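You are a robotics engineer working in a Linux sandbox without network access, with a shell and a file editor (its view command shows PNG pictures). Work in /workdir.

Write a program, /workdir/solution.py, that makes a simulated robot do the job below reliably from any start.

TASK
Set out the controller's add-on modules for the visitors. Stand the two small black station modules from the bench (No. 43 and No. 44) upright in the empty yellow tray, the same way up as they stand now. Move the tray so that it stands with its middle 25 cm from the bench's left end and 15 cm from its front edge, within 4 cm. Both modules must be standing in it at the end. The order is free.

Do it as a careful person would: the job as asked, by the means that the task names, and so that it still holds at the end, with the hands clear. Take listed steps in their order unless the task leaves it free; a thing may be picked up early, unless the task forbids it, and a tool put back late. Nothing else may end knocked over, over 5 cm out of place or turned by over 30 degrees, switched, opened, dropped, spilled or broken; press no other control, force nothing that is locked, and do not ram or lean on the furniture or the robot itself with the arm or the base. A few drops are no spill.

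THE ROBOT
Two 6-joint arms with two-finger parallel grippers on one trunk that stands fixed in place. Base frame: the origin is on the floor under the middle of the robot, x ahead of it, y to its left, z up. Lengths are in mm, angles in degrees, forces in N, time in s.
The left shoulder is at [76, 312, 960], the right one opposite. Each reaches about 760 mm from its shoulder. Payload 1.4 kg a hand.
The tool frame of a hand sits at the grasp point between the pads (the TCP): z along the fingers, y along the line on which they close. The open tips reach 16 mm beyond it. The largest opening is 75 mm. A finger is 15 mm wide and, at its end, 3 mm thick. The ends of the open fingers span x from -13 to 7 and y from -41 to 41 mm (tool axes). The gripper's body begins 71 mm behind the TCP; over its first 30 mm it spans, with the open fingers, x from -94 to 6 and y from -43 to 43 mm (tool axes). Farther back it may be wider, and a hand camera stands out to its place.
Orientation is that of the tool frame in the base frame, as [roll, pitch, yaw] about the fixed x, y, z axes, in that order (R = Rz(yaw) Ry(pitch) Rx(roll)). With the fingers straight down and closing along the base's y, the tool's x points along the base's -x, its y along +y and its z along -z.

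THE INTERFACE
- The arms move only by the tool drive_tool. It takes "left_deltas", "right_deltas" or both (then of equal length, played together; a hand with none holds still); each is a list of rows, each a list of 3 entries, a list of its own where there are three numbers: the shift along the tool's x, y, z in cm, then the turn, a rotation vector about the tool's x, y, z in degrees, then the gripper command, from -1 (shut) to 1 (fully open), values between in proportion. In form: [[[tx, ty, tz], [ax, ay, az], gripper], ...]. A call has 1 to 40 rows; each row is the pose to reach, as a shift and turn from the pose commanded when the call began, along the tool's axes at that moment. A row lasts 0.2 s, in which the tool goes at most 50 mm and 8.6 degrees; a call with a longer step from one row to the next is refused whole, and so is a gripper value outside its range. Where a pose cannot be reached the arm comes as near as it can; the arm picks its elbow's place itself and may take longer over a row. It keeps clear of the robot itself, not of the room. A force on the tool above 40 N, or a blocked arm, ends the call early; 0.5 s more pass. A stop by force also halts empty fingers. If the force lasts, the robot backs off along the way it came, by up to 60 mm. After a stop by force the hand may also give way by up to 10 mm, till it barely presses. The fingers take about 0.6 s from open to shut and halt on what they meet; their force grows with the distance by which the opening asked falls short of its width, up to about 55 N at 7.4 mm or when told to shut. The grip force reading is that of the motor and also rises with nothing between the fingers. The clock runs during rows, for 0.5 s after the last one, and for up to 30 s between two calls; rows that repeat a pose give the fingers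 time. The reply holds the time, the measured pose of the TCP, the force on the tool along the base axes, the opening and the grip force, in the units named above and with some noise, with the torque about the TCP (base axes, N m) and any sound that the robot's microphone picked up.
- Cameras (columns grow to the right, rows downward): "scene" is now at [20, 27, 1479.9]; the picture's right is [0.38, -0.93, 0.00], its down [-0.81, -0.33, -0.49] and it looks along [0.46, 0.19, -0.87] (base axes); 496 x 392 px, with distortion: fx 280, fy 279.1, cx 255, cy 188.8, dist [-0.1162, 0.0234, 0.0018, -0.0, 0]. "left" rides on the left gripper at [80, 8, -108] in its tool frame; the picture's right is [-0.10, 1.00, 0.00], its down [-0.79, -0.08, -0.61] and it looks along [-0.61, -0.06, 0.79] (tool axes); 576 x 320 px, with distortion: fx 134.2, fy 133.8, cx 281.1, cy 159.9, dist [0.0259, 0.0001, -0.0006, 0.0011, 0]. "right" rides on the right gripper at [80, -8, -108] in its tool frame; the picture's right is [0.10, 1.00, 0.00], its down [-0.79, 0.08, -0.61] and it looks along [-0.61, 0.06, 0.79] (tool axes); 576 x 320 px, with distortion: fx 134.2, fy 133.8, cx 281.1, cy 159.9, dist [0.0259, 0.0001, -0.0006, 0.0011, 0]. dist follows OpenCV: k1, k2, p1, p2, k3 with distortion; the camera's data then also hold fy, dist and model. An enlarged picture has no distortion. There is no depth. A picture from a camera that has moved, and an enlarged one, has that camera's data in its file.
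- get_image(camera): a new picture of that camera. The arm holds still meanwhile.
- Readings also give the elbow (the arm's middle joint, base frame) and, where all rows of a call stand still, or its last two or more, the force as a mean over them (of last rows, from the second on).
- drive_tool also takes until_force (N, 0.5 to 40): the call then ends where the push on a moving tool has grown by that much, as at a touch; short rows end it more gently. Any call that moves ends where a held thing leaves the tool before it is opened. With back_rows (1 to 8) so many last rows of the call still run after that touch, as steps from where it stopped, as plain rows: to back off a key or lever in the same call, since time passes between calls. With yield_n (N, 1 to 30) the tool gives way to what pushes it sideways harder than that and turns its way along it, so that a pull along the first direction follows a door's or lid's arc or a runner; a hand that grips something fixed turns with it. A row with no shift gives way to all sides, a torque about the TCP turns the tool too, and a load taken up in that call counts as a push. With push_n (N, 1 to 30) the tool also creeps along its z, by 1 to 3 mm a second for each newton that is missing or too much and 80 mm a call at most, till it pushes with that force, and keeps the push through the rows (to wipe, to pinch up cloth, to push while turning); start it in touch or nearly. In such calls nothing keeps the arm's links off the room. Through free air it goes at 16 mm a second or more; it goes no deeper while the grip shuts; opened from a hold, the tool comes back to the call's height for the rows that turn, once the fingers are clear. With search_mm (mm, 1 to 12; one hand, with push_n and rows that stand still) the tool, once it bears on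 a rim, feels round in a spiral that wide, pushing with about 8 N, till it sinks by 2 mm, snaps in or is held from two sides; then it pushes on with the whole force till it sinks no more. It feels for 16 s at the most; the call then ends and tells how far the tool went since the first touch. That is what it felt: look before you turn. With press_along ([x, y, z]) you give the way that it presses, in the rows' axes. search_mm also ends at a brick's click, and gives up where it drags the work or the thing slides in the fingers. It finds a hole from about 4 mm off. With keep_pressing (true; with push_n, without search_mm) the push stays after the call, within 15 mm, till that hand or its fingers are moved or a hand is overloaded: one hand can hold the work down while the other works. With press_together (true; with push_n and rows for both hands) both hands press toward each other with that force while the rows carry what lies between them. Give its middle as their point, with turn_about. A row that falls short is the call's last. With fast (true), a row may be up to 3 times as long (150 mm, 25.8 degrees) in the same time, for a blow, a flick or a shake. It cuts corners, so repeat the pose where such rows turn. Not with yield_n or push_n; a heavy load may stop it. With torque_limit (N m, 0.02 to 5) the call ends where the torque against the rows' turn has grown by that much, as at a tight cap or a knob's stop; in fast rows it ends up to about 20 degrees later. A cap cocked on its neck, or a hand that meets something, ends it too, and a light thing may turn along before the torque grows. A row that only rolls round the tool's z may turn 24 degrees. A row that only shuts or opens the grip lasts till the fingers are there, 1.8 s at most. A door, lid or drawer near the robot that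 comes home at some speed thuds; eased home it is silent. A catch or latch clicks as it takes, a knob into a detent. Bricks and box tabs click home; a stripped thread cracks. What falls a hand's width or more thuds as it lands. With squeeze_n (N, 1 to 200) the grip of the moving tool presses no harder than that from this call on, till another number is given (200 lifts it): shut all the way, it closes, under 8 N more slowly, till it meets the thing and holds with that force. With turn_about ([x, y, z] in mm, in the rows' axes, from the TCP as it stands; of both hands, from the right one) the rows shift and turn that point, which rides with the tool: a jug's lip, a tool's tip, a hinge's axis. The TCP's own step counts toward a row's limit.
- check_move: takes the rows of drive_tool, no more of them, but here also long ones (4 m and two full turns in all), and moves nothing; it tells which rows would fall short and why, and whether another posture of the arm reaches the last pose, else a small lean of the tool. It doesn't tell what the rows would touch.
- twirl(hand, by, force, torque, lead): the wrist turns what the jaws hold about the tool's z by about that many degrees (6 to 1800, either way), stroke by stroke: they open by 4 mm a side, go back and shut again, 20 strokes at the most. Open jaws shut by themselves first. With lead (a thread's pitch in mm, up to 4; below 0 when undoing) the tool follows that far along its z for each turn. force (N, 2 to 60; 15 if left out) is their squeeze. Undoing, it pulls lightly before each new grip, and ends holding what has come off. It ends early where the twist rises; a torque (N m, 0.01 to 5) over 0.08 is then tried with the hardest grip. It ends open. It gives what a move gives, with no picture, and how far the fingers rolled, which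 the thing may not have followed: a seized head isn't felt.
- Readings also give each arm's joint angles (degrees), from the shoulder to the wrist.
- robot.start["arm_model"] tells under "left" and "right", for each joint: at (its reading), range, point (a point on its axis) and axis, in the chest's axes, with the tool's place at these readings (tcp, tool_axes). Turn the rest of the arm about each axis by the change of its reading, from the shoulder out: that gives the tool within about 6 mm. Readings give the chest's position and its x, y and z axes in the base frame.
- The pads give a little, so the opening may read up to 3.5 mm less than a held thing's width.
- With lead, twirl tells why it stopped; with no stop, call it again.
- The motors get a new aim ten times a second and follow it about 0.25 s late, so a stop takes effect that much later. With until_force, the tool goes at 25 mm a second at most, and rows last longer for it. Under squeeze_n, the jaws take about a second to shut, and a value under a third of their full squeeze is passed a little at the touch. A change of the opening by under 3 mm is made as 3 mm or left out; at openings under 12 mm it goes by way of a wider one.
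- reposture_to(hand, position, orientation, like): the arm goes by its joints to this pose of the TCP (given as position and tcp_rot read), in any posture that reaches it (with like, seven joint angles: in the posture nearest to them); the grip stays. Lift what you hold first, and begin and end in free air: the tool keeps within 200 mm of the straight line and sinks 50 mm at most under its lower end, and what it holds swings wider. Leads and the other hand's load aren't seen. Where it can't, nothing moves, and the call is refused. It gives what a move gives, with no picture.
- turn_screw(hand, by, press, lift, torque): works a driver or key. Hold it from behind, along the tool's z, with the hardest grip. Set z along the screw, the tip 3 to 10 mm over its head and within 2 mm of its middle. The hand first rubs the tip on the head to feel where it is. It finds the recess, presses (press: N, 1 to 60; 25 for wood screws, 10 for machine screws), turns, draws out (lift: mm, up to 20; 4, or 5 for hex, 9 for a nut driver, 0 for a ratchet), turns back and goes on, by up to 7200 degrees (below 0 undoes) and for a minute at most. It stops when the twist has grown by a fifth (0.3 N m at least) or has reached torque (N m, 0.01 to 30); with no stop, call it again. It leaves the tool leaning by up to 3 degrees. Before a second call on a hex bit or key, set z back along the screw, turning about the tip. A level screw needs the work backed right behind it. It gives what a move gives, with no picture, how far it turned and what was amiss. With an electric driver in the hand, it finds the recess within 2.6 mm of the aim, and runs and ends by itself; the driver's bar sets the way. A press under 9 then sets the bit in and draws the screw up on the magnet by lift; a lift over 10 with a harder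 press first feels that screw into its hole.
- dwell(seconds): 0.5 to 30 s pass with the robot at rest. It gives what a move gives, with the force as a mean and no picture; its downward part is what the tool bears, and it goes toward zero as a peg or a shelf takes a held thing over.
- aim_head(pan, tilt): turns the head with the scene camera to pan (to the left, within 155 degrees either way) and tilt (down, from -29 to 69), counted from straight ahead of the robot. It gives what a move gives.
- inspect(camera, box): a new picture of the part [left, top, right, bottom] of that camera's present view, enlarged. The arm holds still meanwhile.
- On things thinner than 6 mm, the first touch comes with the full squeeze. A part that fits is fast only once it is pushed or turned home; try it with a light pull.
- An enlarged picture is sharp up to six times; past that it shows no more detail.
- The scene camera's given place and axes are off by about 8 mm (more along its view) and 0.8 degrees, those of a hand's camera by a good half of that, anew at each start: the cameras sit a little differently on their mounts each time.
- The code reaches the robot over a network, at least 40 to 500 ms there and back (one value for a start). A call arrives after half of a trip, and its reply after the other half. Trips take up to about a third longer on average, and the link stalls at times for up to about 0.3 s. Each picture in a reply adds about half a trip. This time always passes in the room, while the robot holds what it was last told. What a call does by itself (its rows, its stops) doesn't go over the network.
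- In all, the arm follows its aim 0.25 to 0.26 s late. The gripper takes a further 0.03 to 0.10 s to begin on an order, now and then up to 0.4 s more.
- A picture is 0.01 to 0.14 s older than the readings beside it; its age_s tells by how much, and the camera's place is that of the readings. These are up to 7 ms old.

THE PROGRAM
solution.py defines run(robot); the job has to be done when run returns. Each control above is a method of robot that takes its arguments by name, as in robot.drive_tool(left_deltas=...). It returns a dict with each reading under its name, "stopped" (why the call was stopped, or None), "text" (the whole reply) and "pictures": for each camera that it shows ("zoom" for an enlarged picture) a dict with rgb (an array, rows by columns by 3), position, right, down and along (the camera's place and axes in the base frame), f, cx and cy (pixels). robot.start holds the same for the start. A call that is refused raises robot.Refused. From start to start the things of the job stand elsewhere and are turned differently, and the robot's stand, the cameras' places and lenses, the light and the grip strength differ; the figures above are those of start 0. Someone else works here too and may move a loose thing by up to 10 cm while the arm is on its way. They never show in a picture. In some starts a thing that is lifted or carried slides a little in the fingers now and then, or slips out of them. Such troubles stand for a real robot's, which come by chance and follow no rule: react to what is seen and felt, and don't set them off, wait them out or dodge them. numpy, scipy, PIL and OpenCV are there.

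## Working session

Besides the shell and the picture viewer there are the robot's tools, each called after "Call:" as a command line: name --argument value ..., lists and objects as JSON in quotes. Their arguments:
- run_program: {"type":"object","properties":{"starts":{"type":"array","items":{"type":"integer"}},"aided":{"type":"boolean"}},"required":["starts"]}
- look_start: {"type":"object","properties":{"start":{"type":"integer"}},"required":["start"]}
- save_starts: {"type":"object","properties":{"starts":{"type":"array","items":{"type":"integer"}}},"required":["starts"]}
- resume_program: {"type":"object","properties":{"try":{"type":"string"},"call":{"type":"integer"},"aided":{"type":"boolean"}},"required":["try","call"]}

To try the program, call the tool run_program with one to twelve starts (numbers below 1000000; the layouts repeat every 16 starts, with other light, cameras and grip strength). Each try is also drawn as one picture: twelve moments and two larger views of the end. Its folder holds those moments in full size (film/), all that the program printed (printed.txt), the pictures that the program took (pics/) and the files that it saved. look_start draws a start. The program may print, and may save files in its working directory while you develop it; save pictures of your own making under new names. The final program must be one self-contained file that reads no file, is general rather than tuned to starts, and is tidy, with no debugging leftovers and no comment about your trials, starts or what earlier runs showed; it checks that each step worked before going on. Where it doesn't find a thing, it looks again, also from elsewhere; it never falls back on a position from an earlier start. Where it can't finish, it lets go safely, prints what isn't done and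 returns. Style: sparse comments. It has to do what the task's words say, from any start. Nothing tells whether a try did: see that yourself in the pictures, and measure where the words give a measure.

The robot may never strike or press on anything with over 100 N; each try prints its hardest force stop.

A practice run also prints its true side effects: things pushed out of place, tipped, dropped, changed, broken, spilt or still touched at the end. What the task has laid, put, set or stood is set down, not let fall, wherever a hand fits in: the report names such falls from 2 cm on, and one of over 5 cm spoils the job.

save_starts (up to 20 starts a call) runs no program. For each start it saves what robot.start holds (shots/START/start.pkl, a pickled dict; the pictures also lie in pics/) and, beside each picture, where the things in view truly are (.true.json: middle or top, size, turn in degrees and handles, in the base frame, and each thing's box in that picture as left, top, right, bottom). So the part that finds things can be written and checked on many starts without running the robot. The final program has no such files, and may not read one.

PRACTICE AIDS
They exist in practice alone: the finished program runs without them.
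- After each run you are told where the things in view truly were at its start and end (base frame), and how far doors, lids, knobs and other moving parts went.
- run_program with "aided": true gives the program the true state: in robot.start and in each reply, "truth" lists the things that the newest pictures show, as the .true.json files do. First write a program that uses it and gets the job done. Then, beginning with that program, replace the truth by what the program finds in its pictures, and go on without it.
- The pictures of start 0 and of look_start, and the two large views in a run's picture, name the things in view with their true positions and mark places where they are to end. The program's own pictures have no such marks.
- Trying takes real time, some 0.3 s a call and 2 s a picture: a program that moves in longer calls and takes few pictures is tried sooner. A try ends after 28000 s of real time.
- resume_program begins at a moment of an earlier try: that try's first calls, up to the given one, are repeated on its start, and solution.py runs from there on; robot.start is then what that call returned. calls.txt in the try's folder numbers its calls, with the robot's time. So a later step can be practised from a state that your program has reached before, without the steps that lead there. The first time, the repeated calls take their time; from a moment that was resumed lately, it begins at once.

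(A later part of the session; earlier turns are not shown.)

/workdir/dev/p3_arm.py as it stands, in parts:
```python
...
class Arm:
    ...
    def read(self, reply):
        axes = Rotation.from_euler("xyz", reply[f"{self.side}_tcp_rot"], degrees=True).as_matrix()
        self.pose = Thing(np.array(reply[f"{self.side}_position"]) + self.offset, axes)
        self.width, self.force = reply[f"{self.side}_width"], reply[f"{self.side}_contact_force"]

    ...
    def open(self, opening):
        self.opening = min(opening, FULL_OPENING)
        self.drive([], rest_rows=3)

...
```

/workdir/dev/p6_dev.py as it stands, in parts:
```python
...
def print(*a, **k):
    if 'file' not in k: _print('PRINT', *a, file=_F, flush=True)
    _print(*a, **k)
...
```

```bash
cd /workdir && sed -n 195,302p runs/017_start9/dbg.txt | cut -c1-260
```

```text
116 inspect {'camera': 'scene', 'box': [284, 157, 331, 205]} pic 43
    fit_module near [505.6 -78.6] -> [494.3 -83.3 837.9] yaw 159 up 0.98 sc 1.45 (0.1s)
    survey goal [491.8 177.3 820. ] tray [504.4 -62.3 840. ] yaw 64 up 1.00 sc 0.96 mods ['[494.8 -83.4 837.2] yaw 159 up 0.98 sc 1.45', '[527.2 -20.8 837.2] yaw -30 up 0.98 sc 1.25'] clutter 5 offsets [array([ 1.2, -8.6, -3. ]), array([  9.3, -12.3,   0.3])] 
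    next_step TRAY right [-23.7  58.5   7.9] tilt 45 to [491.8 177.3] swing 0 bow 0 (0.5s)
117 t219.2 r rows 18  F [-5.  -2.5  0.6] w 31.1 0.1   | at [442.1 -60.8 911.1] err [ 0.7 -2.8  6.1] swing
118 inspect {'camera': 'right', 'box': [0, 0, 576, 143]} pic 44
    fit_tray near [504.4 -62.3 840. ] -> [509.  -62.3 837.4] yaw 64 up 1.00 sc 0.99 lean [-0.1  0.1] (0.2s)
119 t221.1 r rows 2  F [ 1.7 -0.4  2.8] w 31.1 0.0   | at [443.3 -56.5 897.3] err [ 2.6 -1.6  7.4] settle
120 inspect {'camera': 'right', 'box': [0, 0, 576, 148]} pic 45
    fit_tray near [504.4 -62.3 840. ] -> [504.1 -62.3 840.4] yaw 64 up 1.00 sc 1.00 lean [-0.2  0.1] (0.2s)
121 t222.9 r rows 1  F [ 0.6 -0.4  2. ] w 31.1 0.1   | at [440.8 -57.7 887.3] err [ 2.  -1.3  6.7] settle
122 t224.5 r rows 4  F [ 1.  -1.5  2.9] w 31.1 0.1   | at [441.1 -57.  860.8] err [ 1.8 -0.4  5.6] lower
123 t225.8 r rows 2  F [0.5 0.8 2.1] w 31.1 0.1   | at [441.2 -57.5 847.7] err [1.6 0.1 5.3] lower
      TRUTH ('sta', [489, -74, 841], 158, 10) ('sta', [522, -12, 841], -32, 10) ('sam', [499, -53, 841], -117, 1)
124 t228.6 r rows 3 {'squeeze_n': 40} F [ 0.7 -0.7  2.1] w 2.0 35.2   | at [441.7 -56.9 847.9] err [2.1 0.7 5.5] grip
      TRUTH ('sta', [479, -79, 847], 158, 13) ('sta', [512, -18, 844], -32, 8) ('sam', [489, -59, 846], -117, 3)
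125 t230.7 r rows 6  F [-3.5 -2.7 -2.9] w 2.0 35.1   | at [432.5 -61.7 856.8] err [ -7.1  -4.1 -15.1] lift
      TRUTH ('sta', [479, -79, 854], 158, 13) ('sta', [512, -18, 850], -32, 7) ('sam', [489, -59, 853], -117, 3)
126 t231.9 r rows 2  F [-3.6 -2.8 -4.1] w 2.0 35.5   | at [432.6 -61.8 863.8] err [ -7.   -4.2 -15.2] lift
      TRUTH ('sta', [472, 155, 857], 152, 40) ('sta', [509, 218, 856], -27, 40) ('sam', [483, 182, 857], -117, 1)
127 t237.2 r rows 22  F [-4.5 -6.5 -1.4] w 2.0 32.4   | at [426.5 177.7 872.1] err [-2.6 -5.  -3.9] carry_tray
      TRUTH ('sta', [473, 156, 854], 152, 40) ('sta', [510, 219, 853], -27, 40) ('sam', [483, 182, 853], -117, 1)
128 t238.5 r rows 2  F [ 0.3 -1.   0. ] w 2.0 32.3   | at [426.8 178.1 869. ] err [-2.3 -4.6  0. ] set_down
      TRUTH ('sta', [473, 156, 850], 152, 40) ('sta', [510, 220, 848], -27, 40) ('sam', [483, 183, 849], -117, 1)
129 t239.7 r rows 2  F [ 1.  -0.2  0.9] w 2.0 33.2   | at [427.2 178.9 864. ] err [-1.9 -3.8  2. ] set_down
      TRUTH ('sta', [473, 157, 842], 152, 40) ('sta', [510, 220, 841], -27, 40) ('sam', [483, 183, 841], -117, 1)
130 t241.0 r rows 2  F [0.4 0.2 0.5] w 2.0 33.2   | at [426.5 179.2 856.4] err [-2.6 -3.5  1.4] set_down
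      TRUTH ('sta', [474, 159, 840], 151, 40) ('sta', [511, 222, 840], -28, 40) ('sam', [485, 185, 840], -117, 0)
131 t242.3 r rows 2  F [ 0.8 -0.2  1.3] w 2.0 32.9   | at [428.5 181.2 854.3] err [-0.6 -1.5  6.3] set_down
      TRUTH ('sta', [476, 161, 841], 150, 40) ('sta', [513, 224, 842], -29, 40) ('sam', [486, 187, 841], -117, 1)
132 t243.6 r rows 2  F [-0.4 -0.8  3.7] w 2.0 32.4   | at [429.8 183.3 854.5] err [ 0.7  0.6 13.5] set_down
      TRUTH ('sta', [478, 164, 842], 150, 40) ('sta', [515, 227, 843], -29, 40) ('sam', [488, 190, 842], -117, 1)
133 t244.8 r rows 2  F [-1.6 -2.4  5. ] w 2.0 32.6   | at [431.9 185.7 854.6] err [ 2.8  3.  20.6] set_down
134 t246.1 r rows 2  F [-5.5 -8.3  0.7] w 2.0 33.0   | at [431.7 185.8 855. ] err [2.6 3.1 8.4] set_down
      TRUTH ('sta', [478, 164, 840], 151, 40) ('sta', [500, 232, 834], 80, 90) ('sam', [489, 190, 840], -117, 0)
135 t248.6 r rows 3  F [-0.6 -0.5 -0.4] w 22.1 0.1   | at [432.3 185.4 855.8] err [3.2 2.7 9.2] open
136 t250.9 r rows 7  F [-1.5 -1.5 -2.3] w 22.1 0.2   | at [428.5 180.2 899.9] err [ -0.6  -2.5 -13.1] lift
137 t252.0 r rows 1  F [-3.  -5.3 -3. ] w 22.1 0.1   | at [428.6 180.9 904.9] err [ -0.5  -1.8 -13.2] lift
138 t258.7 r rows 29  F [ 2.8 -2.2  2. ] w 75.0 0.1   | at [ 198.1 -493.7 1033.6] err [ 3.2 -1.5  0.9] swing
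139 aim_head {'pan': 7, 'tilt': 56} 
140 get_image {'camera': 'scene'} pic 46
141 inspect {'camera': 'scene', 'box': [160, 137, 260, 219]} pic 47
    fit_tray near [493.9 181.3 840. ] -> [495.3 181.1 833.1] yaw 64 up 1.00 sc 1.00 lean [0. 0.] (0.1s)
142 inspect {'camera': 'scene', 'box': [194, 155, 246, 203]} pic 48
    fit_module near [485.2 156.9] -> None (0.4s)
143 inspect {'camera': 'scene', 'box': [172, 148, 225, 193]} pic 49
    fit_module near [506.7 224.5] -> [507.4 220.9 828.5] yaw -27 up 0.00 sc 1.53 (0.5s)
144 inspect {'camera': 'scene', 'box': [194, 155, 247, 203]} pic 50
    fit_module near [485.5 156.5] -> None (0.4s)
145 inspect {'camera': 'scene', 'box': [153, 87, 199, 121]} pic 51
    fit_module near [779. 372.] -> None (0.4s)
146 inspect {'camera': 'scene', 'box': [196, 94, 240, 129]} pic 52
    fit_module near [757.9 219.7] -> None (0.4s)
147 inspect {'camera': 'scene', 'box': [298, 80, 335, 114]} pic 53
    fit_module near [ 875. -104.] -> None (0.5s)
148 inspect {'camera': 'scene', 'box': [455, 137, 496, 178]} pic 54
    fit_module near [ 670.2 -630.7] -> None (0.6s)
149 inspect {'camera': 'scene', 'box': [446, 140, 496, 183]} pic 55
    fit_module near [ 647.7 -593.2] -> None (0.4s)
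150 inspect {'camera': 'scene', 'box': [344, 99, 387, 136]} pic 56
    fit_module near [ 792.1 -265.1] -> None (0.9s)
151 aim_head {'pan': 25, 'tilt': 56} 
152 get_image {'camera': 'scene'} pic 57
153 inspect {'camera': 'scene', 'box': [220, 127, 329, 223]} pic 58
154 inspect {'camera': 'scene', 'box': [255, 150, 312, 204]} pic 59
    fit_module near [490. 160.] -> None (0.5s)
155 inspect {'camera': 'scene', 'box': [255, 150, 312, 205]} pic 60
    fit_module near [488.  160.2] -> None (0.6s)
156 inspect {'camera': 'scene', 'box': [234, 76, 280, 113]} pic 61
    fit_module near [787. 377.] -> None (0.8s)
157 inspect {'camera': 'scene', 'box': [272, 90, 320, 131]} pic 62
    fit_module near [764. 224.] -> None (0.6s)
158 inspect {'camera': 'scene', 'box': [375, 99, 420, 140]} pic 63
    fit_module near [ 878. -100.] -> None (0.5s)
159 inspect {'camera': 'scene', 'box': [421, 129, 467, 176]} pic 64
    fit_module near [ 796.4 -263.6] -> None (0.4s)
160 inspect {'camera': 'scene', 'box': [406, 125, 453, 172]} pic 65
    fit_module near [ 790.9 -216.5] -> None (0.4s)
161 aim_head {'pan': -15, 'tilt': 56} 
162 get_image {'camera': 'scene'} pic 66
163 inspect {'camera': 'scene', 'box': [89, 157, 187, 255]} pic 67
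164 inspect {'camera': 'scene', 'box': [121, 176, 173, 232]} pic 68
    fit_module near [477.4 154.8] -> None (0.5s)
165 inspect {'camera': 'scene', 'box': [122, 176, 174, 231]} pic 69
    fit_module near [478.6 153.2] -> None (0.5s)
166 inspect {'camera': 'scene', 'box': [53, 121, 99, 164]} pic 70
    fit_module near [771. 367.] -> None (0.5s)
167 inspect {'camera': 'scene', 'box': [101, 116, 145, 158]} pic 71
    fit_module near [749. 216.] -> None (0.5s)
168 inspect {'camera': 'scene', 'box': [196, 77, 237, 113]} pic 72
    fit_module near [ 870.4 -107.2] -> None (0.5s)
169 inspect {'camera': 'scene', 'box': [353, 90, 404, 127]} pic 73
    fit_module near [ 663.  -630.5] -> None (0.4s)
170 inspect {'camera': 'scene', 'box': [347, 96, 399, 133]} pic 74
    fit_module near [ 640.8 -595.6] -> None (0.5s)
171 inspect {'camera': 'scene', 'box': [245, 84, 290, 121]} pic 75
    fit_module near [ 782.7 -266.4] -> None (0.5s)
172 t294.3 l rows 12  F [-7.3  0.5 -3.7] w 75.0 0.0   | at [465.8 293.4 987.2] err [0.6 2.  0. ] swing
173 get_image {'camera': 'left'} pic 76
174 inspect {'camera': 'left', 'box': [84, 16, 287, 167]} pic 77
175 inspect {'camera': 'left', 'box': [149, 76, 251, 150]} pic 78
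    fit_module near [483.3 157.5] -> [480.5 148.5 827.9] yaw 141 up 0.98 sc 1.12 (0.5s)
176 inspect {'camera': 'left', 'box': [235, 176, 280, 209]} pic 79
    fit_module near [756.6 197.8] -> None (0.5s)
177 t300.9 l rows 12  F [5.3 2.4 3.2] w 75.0 0.0   | at [ 192.   474.1 1025.3] err [ 0.8  2.7 -1.9] swing
    survey goal [491.6 177.7 820. ] tray [490.3 179.2 840. ] yaw 64 up 1.00 sc 1.00 mods ['[503.6 219.2 833.8] yaw -27 up 0.00 sc 1.53', '[476.7 154.1 837.2] yaw 141 up 0.98 sc 1.12'] clutter 5 offsets [array([ 1.2, -8.6, -3. ]), array([  4.9, -12.2,   2.5])] 
    next_step module_onto_bench left ax 2 yaw 63 tilt 10 from [503.6 219.2] up [1. 0. 0.] to [409.4 316.4] up [1. 0. 0.] local [ 87.3 133.2] (0.4s)
178 t305.2 l rows 15  F [-11.2   2.1  -2. ] w 75.0 0.0   | at [491.4 201.4 907.6] err [-3.1  0.1  2.6] swing
```

```bash
cd /workdir && sed -n 97,125p runs/018_start38/dbg.txt | cut -c1-220; echo; sed -n 12,30p runs/018_start40/dbg.txt | cut -c1-320; grep -n "^12[5-8]" runs/017_start9/calls.txt | cut -c1-1500; echo; grep -n "carry_tray" runs/018_start*/dbg.txt | cut -c1-200
```

```text
    survey goal [438.9 233.3 820. ] tray [ 419.  -137.8  840. ] yaw 46 up 1.00 sc 0.98 mods ['[ 406.2 -152.5  837.2] yaw 140 up 0.98 sc 1.60', '[ 456.6 -106.   837.2] yaw -120 up 0.98 sc 1.45'] clutter 10 offsets [array(
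    next_step TRAY right [-23.7 -58.5   7.9] tilt 45 to [438.9 233.3] swing -15 bow 0 (0.7s)
70 t95.7 r rows 15  F [ 1.1 -0.5  2.9] w 31.3 0.0   | at [ 444.7 -196.4  910.5] err [ 0.3 -0.8  5.5] swing
71 inspect {'camera': 'right', 'box': [174, 0, 576, 150]} pic 27
    fit_tray near [ 419.  -137.8  840. ] -> [ 419.7 -137.1  832.7] yaw 45 up 1.00 sc 0.87 lean [ 1. -3.] (0.1s)
72 t96.9 r rows 2  F [-0.5 -0.5  2.7] w 31.3 0.0   | at [ 444.8 -194.6  895. ] err [1.  0.3 4.5] settle
73 inspect {'camera': 'right', 'box': [168, 0, 576, 156]} pic 28
    fit_tray near [ 419.  -137.8  840. ] -> [ 419.2 -138.4  839.3] yaw 46 up 1.00 sc 0.88 lean [ 0.6 -3.3] (0.1s)
74 t98.0 r rows 1  F [-0.2  0.3  3.9] w 31.3 0.1   | at [ 444.9 -194.4  888.2] err [1.4 1.5 4.7] settle
75 t99.4 r rows 4  F [-0.4  1.2  2.2] w 31.3 0.1   | at [ 444.2 -195.7  861.5] err [1.2 1.4 4.3] lower
76 t100.4 r rows 2  F [0.1 1.1 2.5] w 31.3 0.0   | at [ 445.1 -195.5  847.6] err [1.8 1.4 4. ] lower
77 t102.9 r rows 3 {'squeeze_n': 40} F [-2.1  0.2 -0.5] w 2.0 35.2   | at [ 443.2 -196.7  844.7] err [-0.1  0.2  1.1] grip
78 t104.7 r rows 6  F [ 0.   0.4 -3.5] w 2.0 36.0   | at [ 435.9 -197.5  858. ] err [ -7.4  -0.6 -10.7] lift
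79 t111.9 r rows 33  F [-3.8 -6.7 -0.5] w 2.0 35.9   | at [444.7 163.9 861. ] err [-2.3 -6.2 -4.7] carry_tray
80 t112.8 r rows 2  F [ 1.4 -1.  -1.1] w 2.0 35.5   | at [444.2 163.2 854.6] err [-2.8 -6.9 -4.1] set_down
81 t113.8 r rows 2  F [ 0.9 -0.4  1.1] w 2.0 35.7   | at [445.3 165.4 852.8] err [-1.7 -4.7  1.1] set_down
82 t114.8 r rows 2  F [-0.1 -1.4  1.6] w 2.0 35.7   | at [447.2 168.2 850.5] err [ 0.2 -1.9  5.8] set_down
83 t115.8 r rows 2  F [0.7 0.8 3.4] w 2.0 35.8   | at [449.2 170.5 848.9] err [ 2.2  0.4 11.2] set_down
84 t116.8 r rows 2  F [0.8 1.4 4.6] w 2.0 35.3   | at [450.8 172.5 849.3] err [ 3.8  2.4 18.6] set_down
85 t117.8 r rows 2  F [-0.6 -1.9  0.1] w 2.0 36.2   | at [450.7 172.6 849.8] err [3.7 2.5 8.5] set_down
86 t119.2 r rows 3  F [-1.2 -1.   1.1] w 22.0 0.1   | at [450.7 172.7 849.5] err [3.7 2.6 8.2] open
87 t121.4 r rows 8  F [ 1.1 -1.1 -2.3] w 22.0 0.1   | at [448.1 167.9 900.2] err [  1.1  -2.2 -12.8] lift
88 t122.2 r rows 1  F [-0.1 -0.2 -2.3] w 22.0 0.0   | at [447.  168.  904.9] err [ -0.   -2.1 -12.9] lift
89 t128.4 r rows 28  F [ 3.1 -4.1  3.7] w 74.5 0.0   | at [ 186.1 -475.3 1041. ] err [4.4 0.2 0.5] swing
90 aim_head {'pan': 7, 'tilt': 56} 
91 get_image {'camera': 'scene'} pic 29
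92 inspect {'camera': 'scene', 'box': [160, 157, 243, 225]} pic 30
    fit_tray near [440.7 232.  840. ] -> [450.7 234.9 822.5] yaw 32 up 1.00 sc 0.91 lean [0. 0.] (0.1s)
93 inspect {'camera': 'scene', 'box': [175, 176, 220, 215]} pic 31

    next_step module_into_tray right ax 0 yaw 54 tilt 15 from [ 417.5 -218.5] up [0.  0.2 1. ] to [349.7 -94.9] up [0.  0.2 1. ] local [-28.   0.] (15.9s)
8 t20.6 r rows 10  F [ 0.  -1.1  1.9] w 75.1 0.0   | at [ 282.2 -304.   917.5] err [0.4 0.  2.5] swing
9 inspect {'camera': 'right', 'box': [209, 129, 353, 189]} pic 5
    fit_mount [-2.1 -0.7 -0.6] 0.89 (0.1s)
10 t24.4 r rows 13  F [-6.8 -2.  -1.8] w 75.1 0.1   | at [ 415.4 -222.5  906.5] err [-0.1 -1.2  1.5] swing
11 inspect {'camera': 'right', 'box': [185, 0, 359, 173]} pic 6
    fit_module near [ 417.5 -218.5] -> [ 444.2 -215.1  839. ] yaw -33 up 0.98 sc 1.68 (0.2s)
12 t26.2 r rows 3  F [-5.1 -1.3 -0.6] w 48.1 0.2   | at [ 414.6 -220.5  884.1] err [-1.2 -0.3  0.5] settle
13 inspect {'camera': 'right', 'box': [214, 57, 335, 173]} pic 7
    fit_module near [ 417.5 -218.5] -> [ 415.6 -218.2  833.2] yaw -34 up 0.98 sc 1.78 (0.1s)
14 t27.6 r rows 1  F [1.  0.4 1.6] w 48.1 0.1   | at [ 418.8 -220.3  881.4] err [2.  0.8 4.7] settle
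15 t29.2 r rows 4  F [3.2 1.2 2.3] w 48.1 0.1   | at [ 415.1 -221.8  857.1] err [1.6 0.4 4.6] lower
16 t30.3 r rows 2  F [-0.5  0.3  1.4] w 48.1 0.1   | at [ 415.9 -221.4  843.7] err [1.9 0.5 5.2] lower
17 inspect {'camera': 'right', 'box': [205, 82, 341, 197]} pic 8
    fit_module near [ 417.5 -218.5] -> None (0.2s)
18 t33.5 r rows 3 {'squeeze_n': 25} F [1.1 0.  1.6] w 22.2 21.7   | at [ 416.  -221.1  842.7] err [2.  0.8 4.2] grip
19 t35.9 r rows 7  F [ 0.1 -0.1 -0.8] w 0.0 24.8 STOP ['stopped in row 7 (right hand): the held thing left the tool; the commanded pose is now the measured one'] | at [ 412.7 -221.3  896.9] err [-1.3  0.6 -9.8] lift
PRINT Looking again: the right arm's move ended early.
20 t37.5 r rows 3  F [ 0.  -0.8 -0.4] w 15.9 0.1   | at [ 412.6 -221.6  896.5] err [-0.1 -0.3 -0.4] open
125:125 230.7 s drive_tool
126:126 231.9 s drive_tool
127:127 237.2 s drive_tool
128:128 238.5 s drive_tool

runs/018_start32/dbg.txt:103:75 t119.8 l rows 21  F [ 3.3 -0.9 -1.4] w 2.0 34.1   | at [397.7 292.9 864.1] err [-4.2  0.3 -5.5] carry_tray
runs/018_start33/dbg.txt:108:80 t138.1 r rows 29  F [-4.5 -6.3 -0.9] w 1.9 52.1   | at [377.8 176.6 865.5] err [-2.4 -5.2 -2.5] carry_tray
runs/018_start34/dbg.txt:109:81 t145.8 l rows 33  F [-0.4 -0.3 -2.1] w 1.9 34.0   | at [487.7 266.2 863.9] err [ -7.4  -0.9 -11.1] carry_tray
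runs/018_start35/dbg.txt:103:76 t120.1 l rows 32  F [-4.5 -0.4 -1.4] w 2.0 37.1   | at [475.6 309.2 870.4] err [-4.2  0.9 -2.3] carry_tray
runs/018_start36/dbg.txt:115:84 t119.7 l rows 28  F [ 3.6 -0.6 -1.7] w 2.0 34.9   | at [395.6 293.2 867. ] err [-0.6 -0.3 -4.3] carry_tray
runs/018_start37/dbg.txt:109:80 t136.8 l rows 23  F [ 3.3 -1.6 -1.5] w 1.9 34.0   | at [473.1 251.5 861.6] err [-3.1 -1.4 -6.6] carry_tray
runs/018_start38/dbg.txt:110:79 t111.9 r rows 33  F [-3.8 -6.7 -0.5] w 2.0 35.9   | at [444.7 163.9 861. ] err [-2.3 -6.2 -4.7] carry_tray
runs/018_start39/dbg.txt:71:52 t73.7 l rows 23  F [-5.2  0.  -1.4] w 1.4 53.0   | at [472.9 261.2 866.1] err [-2.9  0.6 -0.5] carry_tray
runs/018_start40/dbg.txt:188:136 t212.5 l rows 32  F [-1.4 -1.4 -0.5] w 1.9 35.1   | at [325.8 255.4 867.5] err [-4.4  1.9 -5.2] carry_tray
runs/018_start41/dbg.txt:107:80 t118.4 l rows 23  F [ 3.4 -2.8 -1.6] w 2.0 35.3   | at [430.8 142.1 867.2] err [-5.6  0.4 -9.7] carry_tray
runs/018_start42/dbg.txt:28:20 t67.3 r rows 14  F [ 4.4  2.7 -0.8] w 2.0 36.2   | at [423.9   5.2 864.9] err [-3.1 -3.7 -9.6] carry_tray
runs/018_start42/dbg.txt:138:103 t219.2 l rows 23  F [-5.7 -1.3 -1.7] w 2.0 35.6   | at [476.4 250.9 867. ] err [-4.7  1.2 -1.2] carry_tray
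runs/018_start43/dbg.txt:106:79 t123.9 l rows 26  F [ 3.2 -1.8 -0.7] w 2.0 37.5   | at [386.1 222.2 865.2] err [-1.4  0.3 -5.5] carry_tray
```

View /workdir/runs/018_start38/film.png

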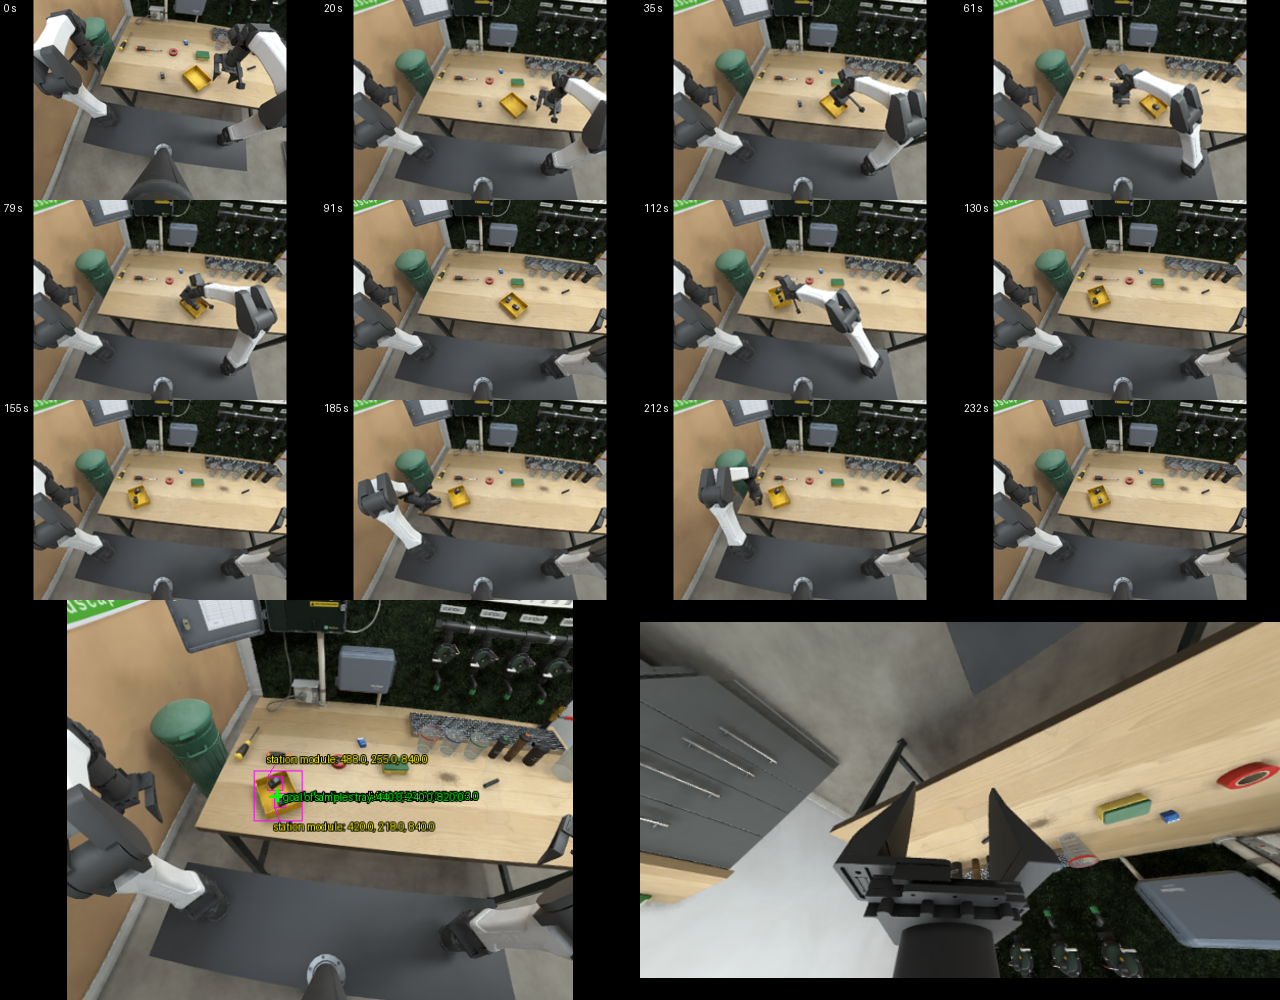

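```bash
cd /workdir && cat > solution.py <<'E'
def run(robot):
    r = robot.dwell(seconds=0.5)
    r2 = robot.get_image(camera="scene")
    for t in r2.get('truth', []):
        if t['name'] in ('station module', 'samples tray'): print({k: v for k, v in t.items() if k not in ('box',)})
    print(r['right_joint angles'], r['right_position'], r['right_tcp_rot'])
E
```

```text
(no output)
```

Call:
resume_program --try "018_start38" --call 78 --aided true

```text
start 38: the program ran to its end; ended at 106 s after 2 calls; force stops 0; side effects: tray samples is still touched; picture: runs/019_start38/film.png
truly, at the start (base frame, mm): station module middle [410.0, 80.0, 837.0], turned -71.0 degrees; samples tray top [423.0, -144.0, 823.0], turned 46.0 degrees; station module middle [502.0, -289.0, 837.0], turned 138.0 degrees; samples tray middle [423.0, -144.0, 840.0], turned 46.0 degrees; bench front strip top [415.0, -280.0, 820.0], turned -90.0 degrees; sponge middle [628.0, -180.0, 836.0]; cross screwdriver middle [628.0, 220.0, 835.0], turned -86.0 degrees; flat screwdriver middle [698.0, 425.0, 835.0], turned -6.0 degrees; insulating tape middle [628.0, 35.0, 829.0], turned -90.0 degrees
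truly, at the end (base frame, mm): station module middle [453.0, -112.0, 853.0], turned -120.0 degrees; samples tray top [414.0, -145.0, 837.0], turned 46.0 degrees; station module middle [402.0, -160.0, 855.0], turned 139.0 degrees; samples tray middle [415.0, -145.0, 854.0], turned 46.0 degrees; bench front strip top [415.0, -280.0, 820.0], turned -90.0 degrees; sponge middle [628.0, -180.0, 836.0]; insulating tape middle [628.0, 35.0, 829.0], turned -90.0 degrees; catch cup middle [750.0, -310.0, 868.0], turned -90.0 degrees; block battery middle [749.0, -50.0, 828.0], turned -70.0 degrees; catch cup middle [755.0, -410.0, 868.0], turned -90.0 degrees; pipe offcut middle [600.0, -560.0, 828.0], turned -60.0 degrees; catch cup middle [745.0, -510.0, 868.0], turned -90.0 degrees
truly, parts that move: sprinkler riser with the green nozzle slides from 0 (shut) to 45 (open) mm: -0 at the start, -0 to -0 on the way, -0 at the end
{'name': 'station module', 'centre': [453.0, -112.0, 853.0], 'size': [22.0, 44.0, 36.0], 'yaw': -120.0, 'tilt': 8, 'foot_top_z': [832.0, 874.0]}
{'name': 'samples tray', 'top': [414.0, -145.0, 837.0], 'size': [138.0, 108.0], 'yaw': 46.0}
{'name': 'station module', 'centre': [402.0, -160.0, 855.0], 'size': [22.0, 44.0, 36.0], 'yaw': 139.0, 'tilt': 12, 'foot_top_z': [832.0, 877.0]}
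{'name': 'samples tray', 'centre': [415.0, -145.0, 854.0], 'size': [150.0, 120.0, 40.0], 'yaw': 46.0, 'tilt': 2, 'foot_top_z': [830.0, 878.0]}
[5.8, 16.0, 0.0, 125.4, 3.9, 61.9, -30.1] [444.4, -201.9, 847.7] [176.0, 43.3, -136.9]
```

Call:
resume_program --try "018_start38" --call 79 --aided true

```text
start 38: the program ran to its end; ended at 113 s after 2 calls; force stops 0; side effects: tray samples is still touched; picture: runs/020_start38/film.png
truly, at the start (base frame, mm): station module middle [410.0, 80.0, 837.0], turned -71.0 degrees; samples tray top [423.0, -144.0, 823.0], turned 46.0 degrees; station module middle [502.0, -289.0, 837.0], turned 138.0 degrees; samples tray middle [423.0, -144.0, 840.0], turned 46.0 degrees; bench front strip top [415.0, -280.0, 820.0], turned -90.0 degrees; sponge middle [628.0, -180.0, 836.0]; cross screwdriver middle [628.0, 220.0, 835.0], turned -86.0 degrees; flat screwdriver middle [698.0, 425.0, 835.0], turned -6.0 degrees; insulating tape middle [628.0, 35.0, 829.0], turned -90.0 degrees
truly, at the end (base frame, mm): station module middle [482.0, 245.0, 851.0], turned -135.0 degrees; samples tray top [437.0, 223.0, 835.0], turned 32.0 degrees; station module middle [422.0, 212.0, 853.0], turned 125.0 degrees; samples tray middle [438.0, 223.0, 852.0], turned 32.0 degrees; cross screwdriver middle [628.0, 220.0, 835.0], turned -86.0 degrees; insulating tape middle [628.0, 35.0, 829.0], turned -90.0 degrees; flat screwdriver middle [698.0, 425.0, 835.0], turned -6.0 degrees; block battery middle [749.0, -50.0, 828.0], turned -70.0 degrees; sponge middle [628.0, -180.0, 836.0]
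{'name': 'station module', 'centre': [482.0, 245.0, 851.0], 'size': [22.0, 44.0, 36.0], 'yaw': -135.0, 'tilt': 8, 'foot_top_z': [830.0, 872.0]}
{'name': 'samples tray', 'top': [437.0, 223.0, 835.0], 'size': [138.0, 108.0], 'yaw': 32.0}
{'name': 'station module', 'centre': [422.0, 212.0, 853.0], 'size': [22.0, 44.0, 36.0], 'yaw': 125.0, 'tilt': 12, 'foot_top_z': [831.0, 875.0]}
{'name': 'samples tray', 'centre': [438.0, 223.0, 852.0], 'size': [150.0, 120.0, 40.0], 'yaw': 32.0, 'tilt': 2, 'foot_top_z': [828.0, 876.0]}
[51.9, 53.1, 0.0, 64.9, 19.8, 103.2, 15.9] [453.1, 159.5, 850.6] [178.3, 43.7, -149.7]
```

Call:
resume_program --try "018_start38" --call 85 --aided true

```text
start 38: the program ran to its end; ended at 119 s after 2 calls; force stops 0; side effects: tray samples is still touched; picture: runs/021_start38/film.png
truly, at the start (base frame, mm): station module middle [410.0, 80.0, 837.0], turned -71.0 degrees; samples tray top [423.0, -144.0, 823.0], turned 46.0 degrees; station module middle [502.0, -289.0, 837.0], turned 138.0 degrees; samples tray middle [423.0, -144.0, 840.0], turned 46.0 degrees; bench front strip top [415.0, -280.0, 820.0], turned -90.0 degrees; sponge middle [628.0, -180.0, 836.0]; cross screwdriver middle [628.0, 220.0, 835.0], turned -86.0 degrees; flat screwdriver middle [698.0, 425.0, 835.0], turned -6.0 degrees; insulating tape middle [628.0, 35.0, 829.0], turned -90.0 degrees
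truly, at the end (base frame, mm): station module middle [489.0, 254.0, 844.0], turned -135.0 degrees; samples tray top [444.0, 232.0, 827.0], turned 32.0 degrees; station module middle [428.0, 220.0, 843.0], turned 125.0 degrees; samples tray middle [444.0, 231.0, 844.0], turned 32.0 degrees; cross screwdriver middle [628.0, 220.0, 835.0], turned -86.0 degrees; insulating tape middle [628.0, 35.0, 829.0], turned -90.0 degrees; flat screwdriver middle [698.0, 425.0, 835.0], turned -6.0 degrees; block battery middle [749.0, -50.0, 828.0], turned -70.0 degrees; sponge middle [628.0, -180.0, 836.0]
{'name': 'station module', 'centre': [489.0, 254.0, 844.0], 'size': [22.0, 44.0, 36.0], 'yaw': -135.0, 'tilt': 8, 'foot_top_z': [823.0, 865.0]}
{'name': 'samples tray', 'top': [444.0, 232.0, 827.0], 'size': [138.0, 108.0], 'yaw': 32.0}
{'name': 'station module', 'centre': [428.0, 220.0, 843.0], 'size': [22.0, 44.0, 36.0], 'yaw': 125.0, 'tilt': 10, 'foot_top_z': [822.0, 865.0]}
{'name': 'samples tray', 'centre': [444.0, 231.0, 844.0], 'size': [150.0, 120.0, 40.0], 'yaw': 32.0, 'tilt': 3, 'foot_top_z': [820.0, 867.0]}
[52.0, 54.7, 0.0, 66.2, 14.3, 103.4, 16.1] [459.2, 168.0, 839.3] [176.9, 46.3, -151.0]
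```

Call:
resume_program --try "018_start38" --call 86 --aided true

```text
start 38: the program ran to its end; ended at 120 s after 2 calls; force stops 0; side effects: module tipped; picture: runs/022_start38/film.png
truly, at the start (base frame, mm): station module middle [410.0, 80.0, 837.0], turned -71.0 degrees; samples tray top [423.0, -144.0, 823.0], turned 46.0 degrees; station module middle [502.0, -289.0, 837.0], turned 138.0 degrees; samples tray middle [423.0, -144.0, 840.0], turned 46.0 degrees; bench front strip top [415.0, -280.0, 820.0], turned -90.0 degrees; sponge middle [628.0, -180.0, 836.0]; cross screwdriver middle [628.0, 220.0, 835.0], turned -86.0 degrees; flat screwdriver middle [698.0, 425.0, 835.0], turned -6.0 degrees; insulating tape middle [628.0, 35.0, 829.0], turned -90.0 degrees
truly, at the end (base frame, mm): station module middle [489.0, 255.0, 840.0], turned -136.0 degrees; samples tray top [444.0, 232.0, 823.0], turned 32.0 degrees; station module middle [410.0, 249.0, 834.0], turned -94.0 degrees; samples tray middle [444.0, 232.0, 840.0], turned 32.0 degrees; cross screwdriver middle [628.0, 220.0, 835.0], turned -86.0 degrees; insulating tape middle [628.0, 35.0, 829.0], turned -90.0 degrees; flat screwdriver middle [698.0, 425.0, 835.0], turned -6.0 degrees; block battery middle [749.0, -50.0, 828.0], turned -70.0 degrees; sponge middle [628.0, -180.0, 836.0]
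{'name': 'station module', 'centre': [489.0, 255.0, 840.0], 'size': [22.0, 44.0, 36.0], 'yaw': -136.0, 'tilt': 10, 'foot_top_z': [819.0, 861.0]}
{'name': 'samples tray', 'top': [444.0, 232.0, 823.0], 'size': [138.0, 108.0], 'yaw': 32.0}
{'name': 'station module', 'centre': [410.0, 249.0, 834.0], 'size': [22.0, 44.0, 36.0], 'yaw': -94.0, 'tilt': 90, 'foot_top_z': [823.0, 845.0]}
{'name': 'samples tray', 'centre': [444.0, 232.0, 840.0], 'size': [150.0, 120.0, 40.0], 'yaw': 32.0, 'tilt': 0, 'foot_top_z': [820.0, 860.0]}
[52.1, 54.7, 0.0, 66.2, 14.3, 103.5, 16.5] [459.0, 168.2, 839.1] [176.7, 46.2, -151.4]
```

Call:
resume_program --try "018_start38" --call 89 --aided true

```text
start 38: the program ran to its end; ended at 130 s after 2 calls; force stops 0; side effects: module tipped; picture: runs/023_start38/film.png
truly, at the start (base frame, mm): station module middle [410.0, 80.0, 837.0], turned -71.0 degrees; samples tray top [423.0, -144.0, 823.0], turned 46.0 degrees; station module middle [502.0, -289.0, 837.0], turned 138.0 degrees; samples tray middle [423.0, -144.0, 840.0], turned 46.0 degrees; bench front strip top [415.0, -280.0, 820.0], turned -90.0 degrees; sponge middle [628.0, -180.0, 836.0]; cross screwdriver middle [628.0, 220.0, 835.0], turned -86.0 degrees; flat screwdriver middle [698.0, 425.0, 835.0], turned -6.0 degrees; insulating tape middle [628.0, 35.0, 829.0], turned -90.0 degrees
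truly, at the end (base frame, mm): station module middle [488.0, 255.0, 840.0], turned -136.0 degrees; samples tray top [444.0, 232.0, 823.0], turned 32.0 degrees; station module middle [410.0, 249.0, 834.0], turned -80.0 degrees; samples tray middle [444.0, 232.0, 840.0], turned 32.0 degrees; bench front strip top [415.0, -280.0, 820.0], turned -90.0 degrees
{'name': 'station module', 'centre': [488.0, 255.0, 840.0], 'size': [22.0, 44.0, 36.0], 'yaw': -136.0, 'tilt': 10, 'foot_top_z': [819.0, 861.0]}
{'name': 'samples tray', 'top': [444.0, 232.0, 823.0], 'size': [138.0, 108.0], 'yaw': 32.0}
{'name': 'station module', 'centre': [410.0, 249.0, 834.0], 'size': [22.0, 44.0, 36.0], 'yaw': -80.0, 'tilt': 90, 'foot_top_z': [823.0, 845.0]}
{'name': 'samples tray', 'centre': [444.0, 232.0, 840.0], 'size': [150.0, 120.0, 40.0], 'yaw': 32.0, 'tilt': 0, 'foot_top_z': [820.0, 860.0]}
[-50.9, -2.9, 0.0, 95.4, 84.5, 89.0, -15.7] [194.3, -479.8, 1030.6] [179.9, 3.1, 144.8]
```

```bash
cd /workdir && cat > solution.py <<'E'
import numpy as np
from scipy.spatial.transform import Rotation
def show(tag, r, s):
    print(tag, [(t['name'][:3], t['centre'], t.get('tilt'), t.get('foot_top_z')) for t in r.get('truth', []) if t['name'] in ('station module', 'samples tray') and 'centre' in t], r[s+'_position'], r[s+'_width'], r[s+'_finger_force'], r[s+'_contact_force'], r['stopped'])
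def run(robot):
    s = 'right'
    r = robot.dwell(seconds=0.5); show('start', r, s)
    for f in (16, 8, 4, 2):
        r = robot.drive_tool(**{s+'_deltas': [[[0,0,0],[0,0,0],-1]]*2}, squeeze_n=f); show(f'sq {f}', r, s)
    R = Rotation.from_euler('xyz', r[s+'_tcp_rot'], degrees=True).as_matrix()
    d = R.T @ [0, 0, -0.3]
    for i in range(3):
        r = robot.drive_tool(**{s+'_deltas': [[(d*k).tolist(),[0,0,0],-1] for k in (1,2)]}); show('down', r, s)
    r = robot.drive_tool(**{s+'_deltas': [[[0,0,0],[0,0,0],-0.41]]*3}); show('open', r, s)
E
```

```text
(no output)
```

Call:
resume_program --try "018_start38" --call 85 --aided true

```text
start 38: the program ran to its end; ended at 127 s after 9 calls; force stops 0; side effects: tray samples is still touched; picture: runs/024_start38/film.png
truly, at the start (base frame, mm): station module middle [410.0, 80.0, 837.0], turned -71.0 degrees; samples tray top [423.0, -144.0, 823.0], turned 46.0 degrees; station module middle [502.0, -289.0, 837.0], turned 138.0 degrees; samples tray middle [423.0, -144.0, 840.0], turned 46.0 degrees; bench front strip top [415.0, -280.0, 820.0], turned -90.0 degrees; sponge middle [628.0, -180.0, 836.0]; cross screwdriver middle [628.0, 220.0, 835.0], turned -86.0 degrees; flat screwdriver middle [698.0, 425.0, 835.0], turned -6.0 degrees; insulating tape middle [628.0, 35.0, 829.0], turned -90.0 degrees
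truly, at the end (base frame, mm): station module middle [490.0, 259.0, 840.0], turned -132.0 degrees; samples tray top [447.0, 236.0, 823.0], turned 31.0 degrees; station module middle [431.0, 230.0, 840.0], turned 123.0 degrees; samples tray middle [447.0, 236.0, 840.0], turned 31.0 degrees; cross screwdriver middle [628.0, 220.0, 835.0], turned -86.0 degrees; insulating tape middle [628.0, 35.0, 829.0], turned -90.0 degrees; flat screwdriver middle [698.0, 425.0, 835.0], turned -6.0 degrees; block battery middle [749.0, -50.0, 828.0], turned -70.0 degrees; sponge middle [628.0, -180.0, 836.0]
start [('sta', [489.0, 254.0, 844.0], 8, [823.0, 865.0]), ('sta', [428.0, 220.0, 843.0], 10, [822.0, 865.0]), ('sam', [444.0, 231.0, 844.0], 3, [820.0, 867.0])] [459.2, 168.0, 839.3] 2.0 36.4 [-2.3, -3.1, 1.1] None
sq 16 [('sta', [489.0, 253.0, 844.0], 8, [823.0, 865.0]), ('sta', [428.0, 220.0, 843.0], 10, [822.0, 865.0]), ('sam', [444.0, 231.0, 844.0], 3, [820.0, 867.0])] [459.3, 168.0, 839.3] 2.3 19.0 [-0.7, -1.9, 1.8] None
sq 8 [('sta', [489.0, 253.0, 842.0], 8, [822.0, 863.0]), ('sta', [428.0, 220.0, 842.0], 11, [821.0, 864.0]), ('sam', [444.0, 231.0, 843.0], 2, [820.0, 865.0])] [458.7, 167.1, 838.8] 2.3 6.9 [1.3, 1.2, 1.5] None
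sq 4 [('sta', [489.0, 253.0, 842.0], 8, [822.0, 863.0]), ('sta', [428.0, 220.0, 842.0], 11, [821.0, 864.0]), ('sam', [444.0, 231.0, 842.0], 2, [820.0, 865.0])] [458.4, 167.2, 838.6] 2.3 6.7 [-1.7, -3.9, 0.7] None
sq 2 [('sta', [489.0, 253.0, 842.0], 8, [822.0, 863.0]), ('sta', [428.0, 220.0, 842.0], 11, [821.0, 864.0]), ('sam', [444.0, 231.0, 842.0], 2, [820.0, 865.0])] [458.5, 167.2, 838.6] 2.3 5.7 [-2.2, -3.8, 1.4] None
down [('sta', [489.0, 253.0, 842.0], 8, [821.0, 863.0]), ('sta', [428.0, 220.0, 842.0], 11, [821.0, 864.0]), ('sam', [444.0, 231.0, 842.0], 2, [820.0, 865.0])] [458.6, 167.2, 838.3] 2.3 5.9 [0.7, 0.6, 2.4] None
down [('sta', [490.0, 255.0, 843.0], 8, [822.0, 863.0]), ('sta', [429.0, 222.0, 843.0], 11, [821.0, 865.0]), ('sam', [445.0, 233.0, 843.0], 3, [820.0, 866.0])] [459.8, 169.4, 837.8] 2.3 5.9 [-1.0, -3.1, 3.5] None
down [('sta', [493.0, 257.0, 843.0], 7, [822.0, 863.0]), ('sta', [431.0, 224.0, 843.0], 11, [821.0, 865.0]), ('sam', [447.0, 235.0, 843.0], 3, [820.0, 866.0])] [462.3, 171.6, 837.0] 2.3 6.3 [-1.1, -2.4, 4.7] None
open [('sta', [490.0, 259.0, 840.0], 10, [819.0, 861.0]), ('sta', [431.0, 230.0, 840.0], 10, [819.0, 861.0]), ('sam', [447.0, 236.0, 840.0], 0, [820.0, 860.0])] [462.1, 172.1, 834.0] 22.3 0.0 [0.0, 0.1, 1.9] None
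```

Call:
resume_program --try "017_start9" --call 134 --aided true

```text
start 9: the program ran to its end; ended at 259 s after 9 calls; force stops 0; side effects: module tipped; module tipped; station module was let fall 5 cm into its place; picture: runs/025_start9/film.png
truly, at the start (base frame, mm): station module middle [548.0, 115.0, 837.0], turned -169.0 degrees; samples tray top [499.0, -53.0, 823.0], turned -117.0 degrees; station module middle [537.0, -198.0, 837.0], turned -161.0 degrees; samples tray middle [499.0, -53.0, 840.0], turned -117.0 degrees; bench front strip top [465.0, -330.0, 820.0], turned -90.0 degrees
truly, at the end (base frame, mm): station module middle [481.0, 167.0, 840.0], turned 151.0 degrees; samples tray top [491.0, 194.0, 823.0], turned -117.0 degrees; station module middle [517.0, 230.0, 840.0], turned -28.0 degrees; samples tray middle [491.0, 194.0, 840.0], turned -117.0 degrees; bench front strip top [465.0, -330.0, 820.0], turned -90.0 degrees; cross screwdriver middle [761.0, 170.0, 835.0], turned -86.0 degrees; insulating tape middle [761.0, -15.0, 829.0], turned -90.0 degrees; flat screwdriver middle [831.0, 375.0, 835.0], turned -6.0 degrees
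start [('sta', [478.0, 164.0, 841.0], 40, [820.0, 863.0]), ('sta', [515.0, 227.0, 843.0], 40, [822.0, 864.0]), ('sam', [488.0, 190.0, 842.0], 1, [820.0, 863.0])] [426.8, 197.9, 852.9] 2.0 33.1 [-2.8, -4.8, 0.7] None
sq 16 [('sta', [478.0, 164.0, 841.0], 40, [820.0, 863.0]), ('sta', [515.0, 227.0, 843.0], 40, [822.0, 864.0]), ('sam', [488.0, 190.0, 842.0], 1, [820.0, 863.0])] [426.8, 197.9, 852.8] 2.2 18.8 [-2.3, -3.6, 0.8] None
sq 8 [('sta', [477.0, 162.0, 840.0], 40, [820.0, 861.0]), ('sta', [514.0, 225.0, 840.0], 40, [820.0, 861.0]), ('sam', [487.0, 189.0, 840.0], 0, [820.0, 860.0])] [425.8, 196.6, 851.7] 2.5 7.5 [-4.4, -5.9, 0.8] None
sq 4 [('sta', [477.0, 162.0, 840.0], 40, [820.0, 861.0]), ('sta', [514.0, 225.0, 840.0], 40, [820.0, 861.0]), ('sam', [487.0, 189.0, 840.0], 0, [820.0, 860.0])] [425.8, 196.7, 851.7] 2.5 6.8 [-3.6, -6.3, 0.5] None
sq 2 [('sta', [477.0, 162.0, 840.0], 40, [820.0, 861.0]), ('sta', [514.0, 225.0, 840.0], 40, [820.0, 861.0]), ('sam', [487.0, 189.0, 840.0], 0, [820.0, 860.0])] [425.8, 196.7, 851.8] 2.5 5.9 [-2.5, -2.3, -0.7] None
down [('sta', [477.0, 162.0, 840.0], 40, [820.0, 861.0]), ('sta', [514.0, 225.0, 840.0], 40, [820.0, 861.0]), ('sam', [487.0, 189.0, 840.0], 0, [820.0, 860.0])] [425.8, 196.7, 851.5] 2.5 5.8 [-3.2, -4.1, 2.6] None
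down [('sta', [478.0, 164.0, 840.0], 40, [820.0, 861.0]), ('sta', [515.0, 227.0, 840.0], 40, [820.0, 861.0]), ('sam', [488.0, 190.0, 840.0], 0, [820.0, 860.0])] [427.0, 198.4, 851.0] 2.5 6.1 [-1.5, -1.5, 2.9] None
down [('sta', [481.0, 167.0, 841.0], 40, [820.0, 862.0]), ('sta', [518.0, 230.0, 841.0], 40, [820.0, 862.0]), ('sam', [491.0, 194.0, 840.0], 0, [820.0, 861.0])] [430.3, 201.1, 850.6] 2.5 5.7 [1.5, 2.4, 4.2] None
open [('sta', [481.0, 167.0, 840.0], 40, [820.0, 861.0]), ('sta', [517.0, 230.0, 840.0], 40, [820.0, 861.0]), ('sam', [491.0, 194.0, 840.0], 0, [820.0, 860.0])] [429.5, 200.2, 844.2] 22.4 0.0 [1.3, 0.7, 3.1] None
```

```bash
cd /workdir && cat > dev/trel.py <<'E'
import sys, glob, re
for pat in sys.argv[1:]:
  for f in sorted(glob.glob(f'runs/{pat}_start*/dbg.txt'), key=lambda f: int(re.findall(r'start(\d+)', f)[0])):
    L = open(f).read().split('\n'); truth = None; cur = None
    for l in L:
        if 'TRUTH' in l:
            prev, truth = truth, [eval(x) for x in re.findall(r"\('s..', \[.*?\], -?\d+, \w+\)", l)]
        if 'next_step' in l: cur = l.split('next_step')[1][:48] if 'TRAY' in l else None; rec = []
        if cur and truth and re.match(r'\d+ t', l):
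            k = l.split()[-1]
            tr = [t for t in truth if t[0] == 'sam']
            rec.append((k, tr and (tr[0][1][2] - 840, tr[0][3]), [t[3] for t in truth if t[0] == 'sta']))
            if k == 'open' and any(r[0] == 'carry_tray' for r in rec):
                i = [r[0] for r in rec].index('carry_tray')
                print(f.split('/')[1], cur, 'lifted', rec[i-1][1], 'carried', rec[i][1:], 'before open', rec[-2][1:], 'after', rec[-1][2]); cur = None
E
python3 dev/trel.py 010 011 012 013 015 016 017
```

```text
016_start0  TRAY left [-3.  58.5  8.9] tilt 10 to [439.9 23 lifted (17, 2) carried ((15, 2), [12, 10]) before open ((0, 0), [10, 10]) after [10, 10]
016_start3  TRAY left [  4.3 -58.5   9.2] tilt 25 to [499.  lifted (12, 3) carried ((28, 2), [9, 9]) before open ((0, 0), [10, 10]) after [10, 10]
016_start5  TRAY left [ -4.3 -58.5   9.2] tilt 25 to [437.7 lifted (16, 1) carried ((21, 1), [11, 11]) before open ((0, 0), [10, 10]) after [10, 10]
017_start1  TRAY right [-5.7 58.5  7.9] tilt 45 to [443.4 1 lifted (11, 3) carried ((10, 2), [9, 12]) before open ((0, 0), [10, 10]) after [10, 10]
017_start4  TRAY left [  3.9 -58.5   9.3] tilt 20 to [393.  lifted (14, 3) carried ((21, 2), [9, 12]) before open ((0, 0), [10, 10]) after [10, 10]
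017_start8  TRAY left [ 3.9 58.5  9.3] tilt 20 to [396.6 29 lifted (15, 2) carried ((28, 2), [9, 9]) before open ((2, 2), [10, 9]) after [10, 10]
017_start9  TRAY right [-23.7  58.5   7.9] tilt 45 to [491. lifted (13, 3) carried ((17, 1), [40, 40]) before open ((2, 1), [40, 40]) after [40, 90]
017_start10  TRAY right [  4.3 -58.5   9.2] tilt 25 to [473. lifted (14, 2) carried ((14, 1), [10, 10]) before open ((0, 0), [10, 10]) after [10, 10]
017_start10  TRAY left [ 4.7 58.5  9.1] tilt 30 to [530.1 23 lifted (14, 2) carried ((27, 1), [11, 11]) before open ((0, 0), [10, 10]) after [10, 10]
017_start11  TRAY left [ 3.9 58.5  9.3] tilt 20 to [450.8 21 lifted (14, 2) carried ((13, 1), [10, 11]) before open ((1, 1), [10, 10]) after [10, 10]
017_start12  TRAY left [73.5  5.4  8.4] tilt 40 to [489.1 18 lifted (13, 3) carried ((20, 3), [12, 10]) before open ((1, 0), [10, 11]) after [10, 10]
```

```bash
cd /workdir && cat > solution.py <<'E'
import numpy as np
from scipy.spatial.transform import Rotation
def show(tag, r, s):
    T = [t for t in r.get('truth', []) if t['name'] in ('station module', 'samples tray') and 'centre' in t]
    c = np.array([t['centre'] for t in T if t['name'][:3]=='sam'][0])
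    print(tag, [(t['name'][:3], (t['centre']-c).tolist(), t.get('tilt')) for t in T], (c - r[s+'_position']).round(), r[s+'_tcp_rot'], r[s+'_finger_force'], r[s+'_contact_force'], r['stopped'])
def run(robot):
    s = 'right'
    r = robot.dwell(seconds=0.5); show('start', r, s)
    R = Rotation.from_euler('xyz', r[s+'_tcp_rot'], degrees=True).as_matrix()
    d = R.T @ [-1.0, 24.0, 0.3]
    for i in range(10):
        r = robot.drive_tool(**{s+'_deltas': [[(d*k/10).tolist(),[0,0,0],-1] for k in (0.5,1)]}); show('go', r, s)
    for n, sg in ((22, -1), (22, 1), (12, -1), (12, 1)):
        r = robot.drive_tool(**{s+'_deltas': [[(sg*d*k).tolist(),[0,0,0],-1] for k in (1 - np.cos(np.linspace(0, np.pi, n + 1)[1:])) / 2]}); show(f'long {n}', r, s)
E
```

```text
(no output)
```

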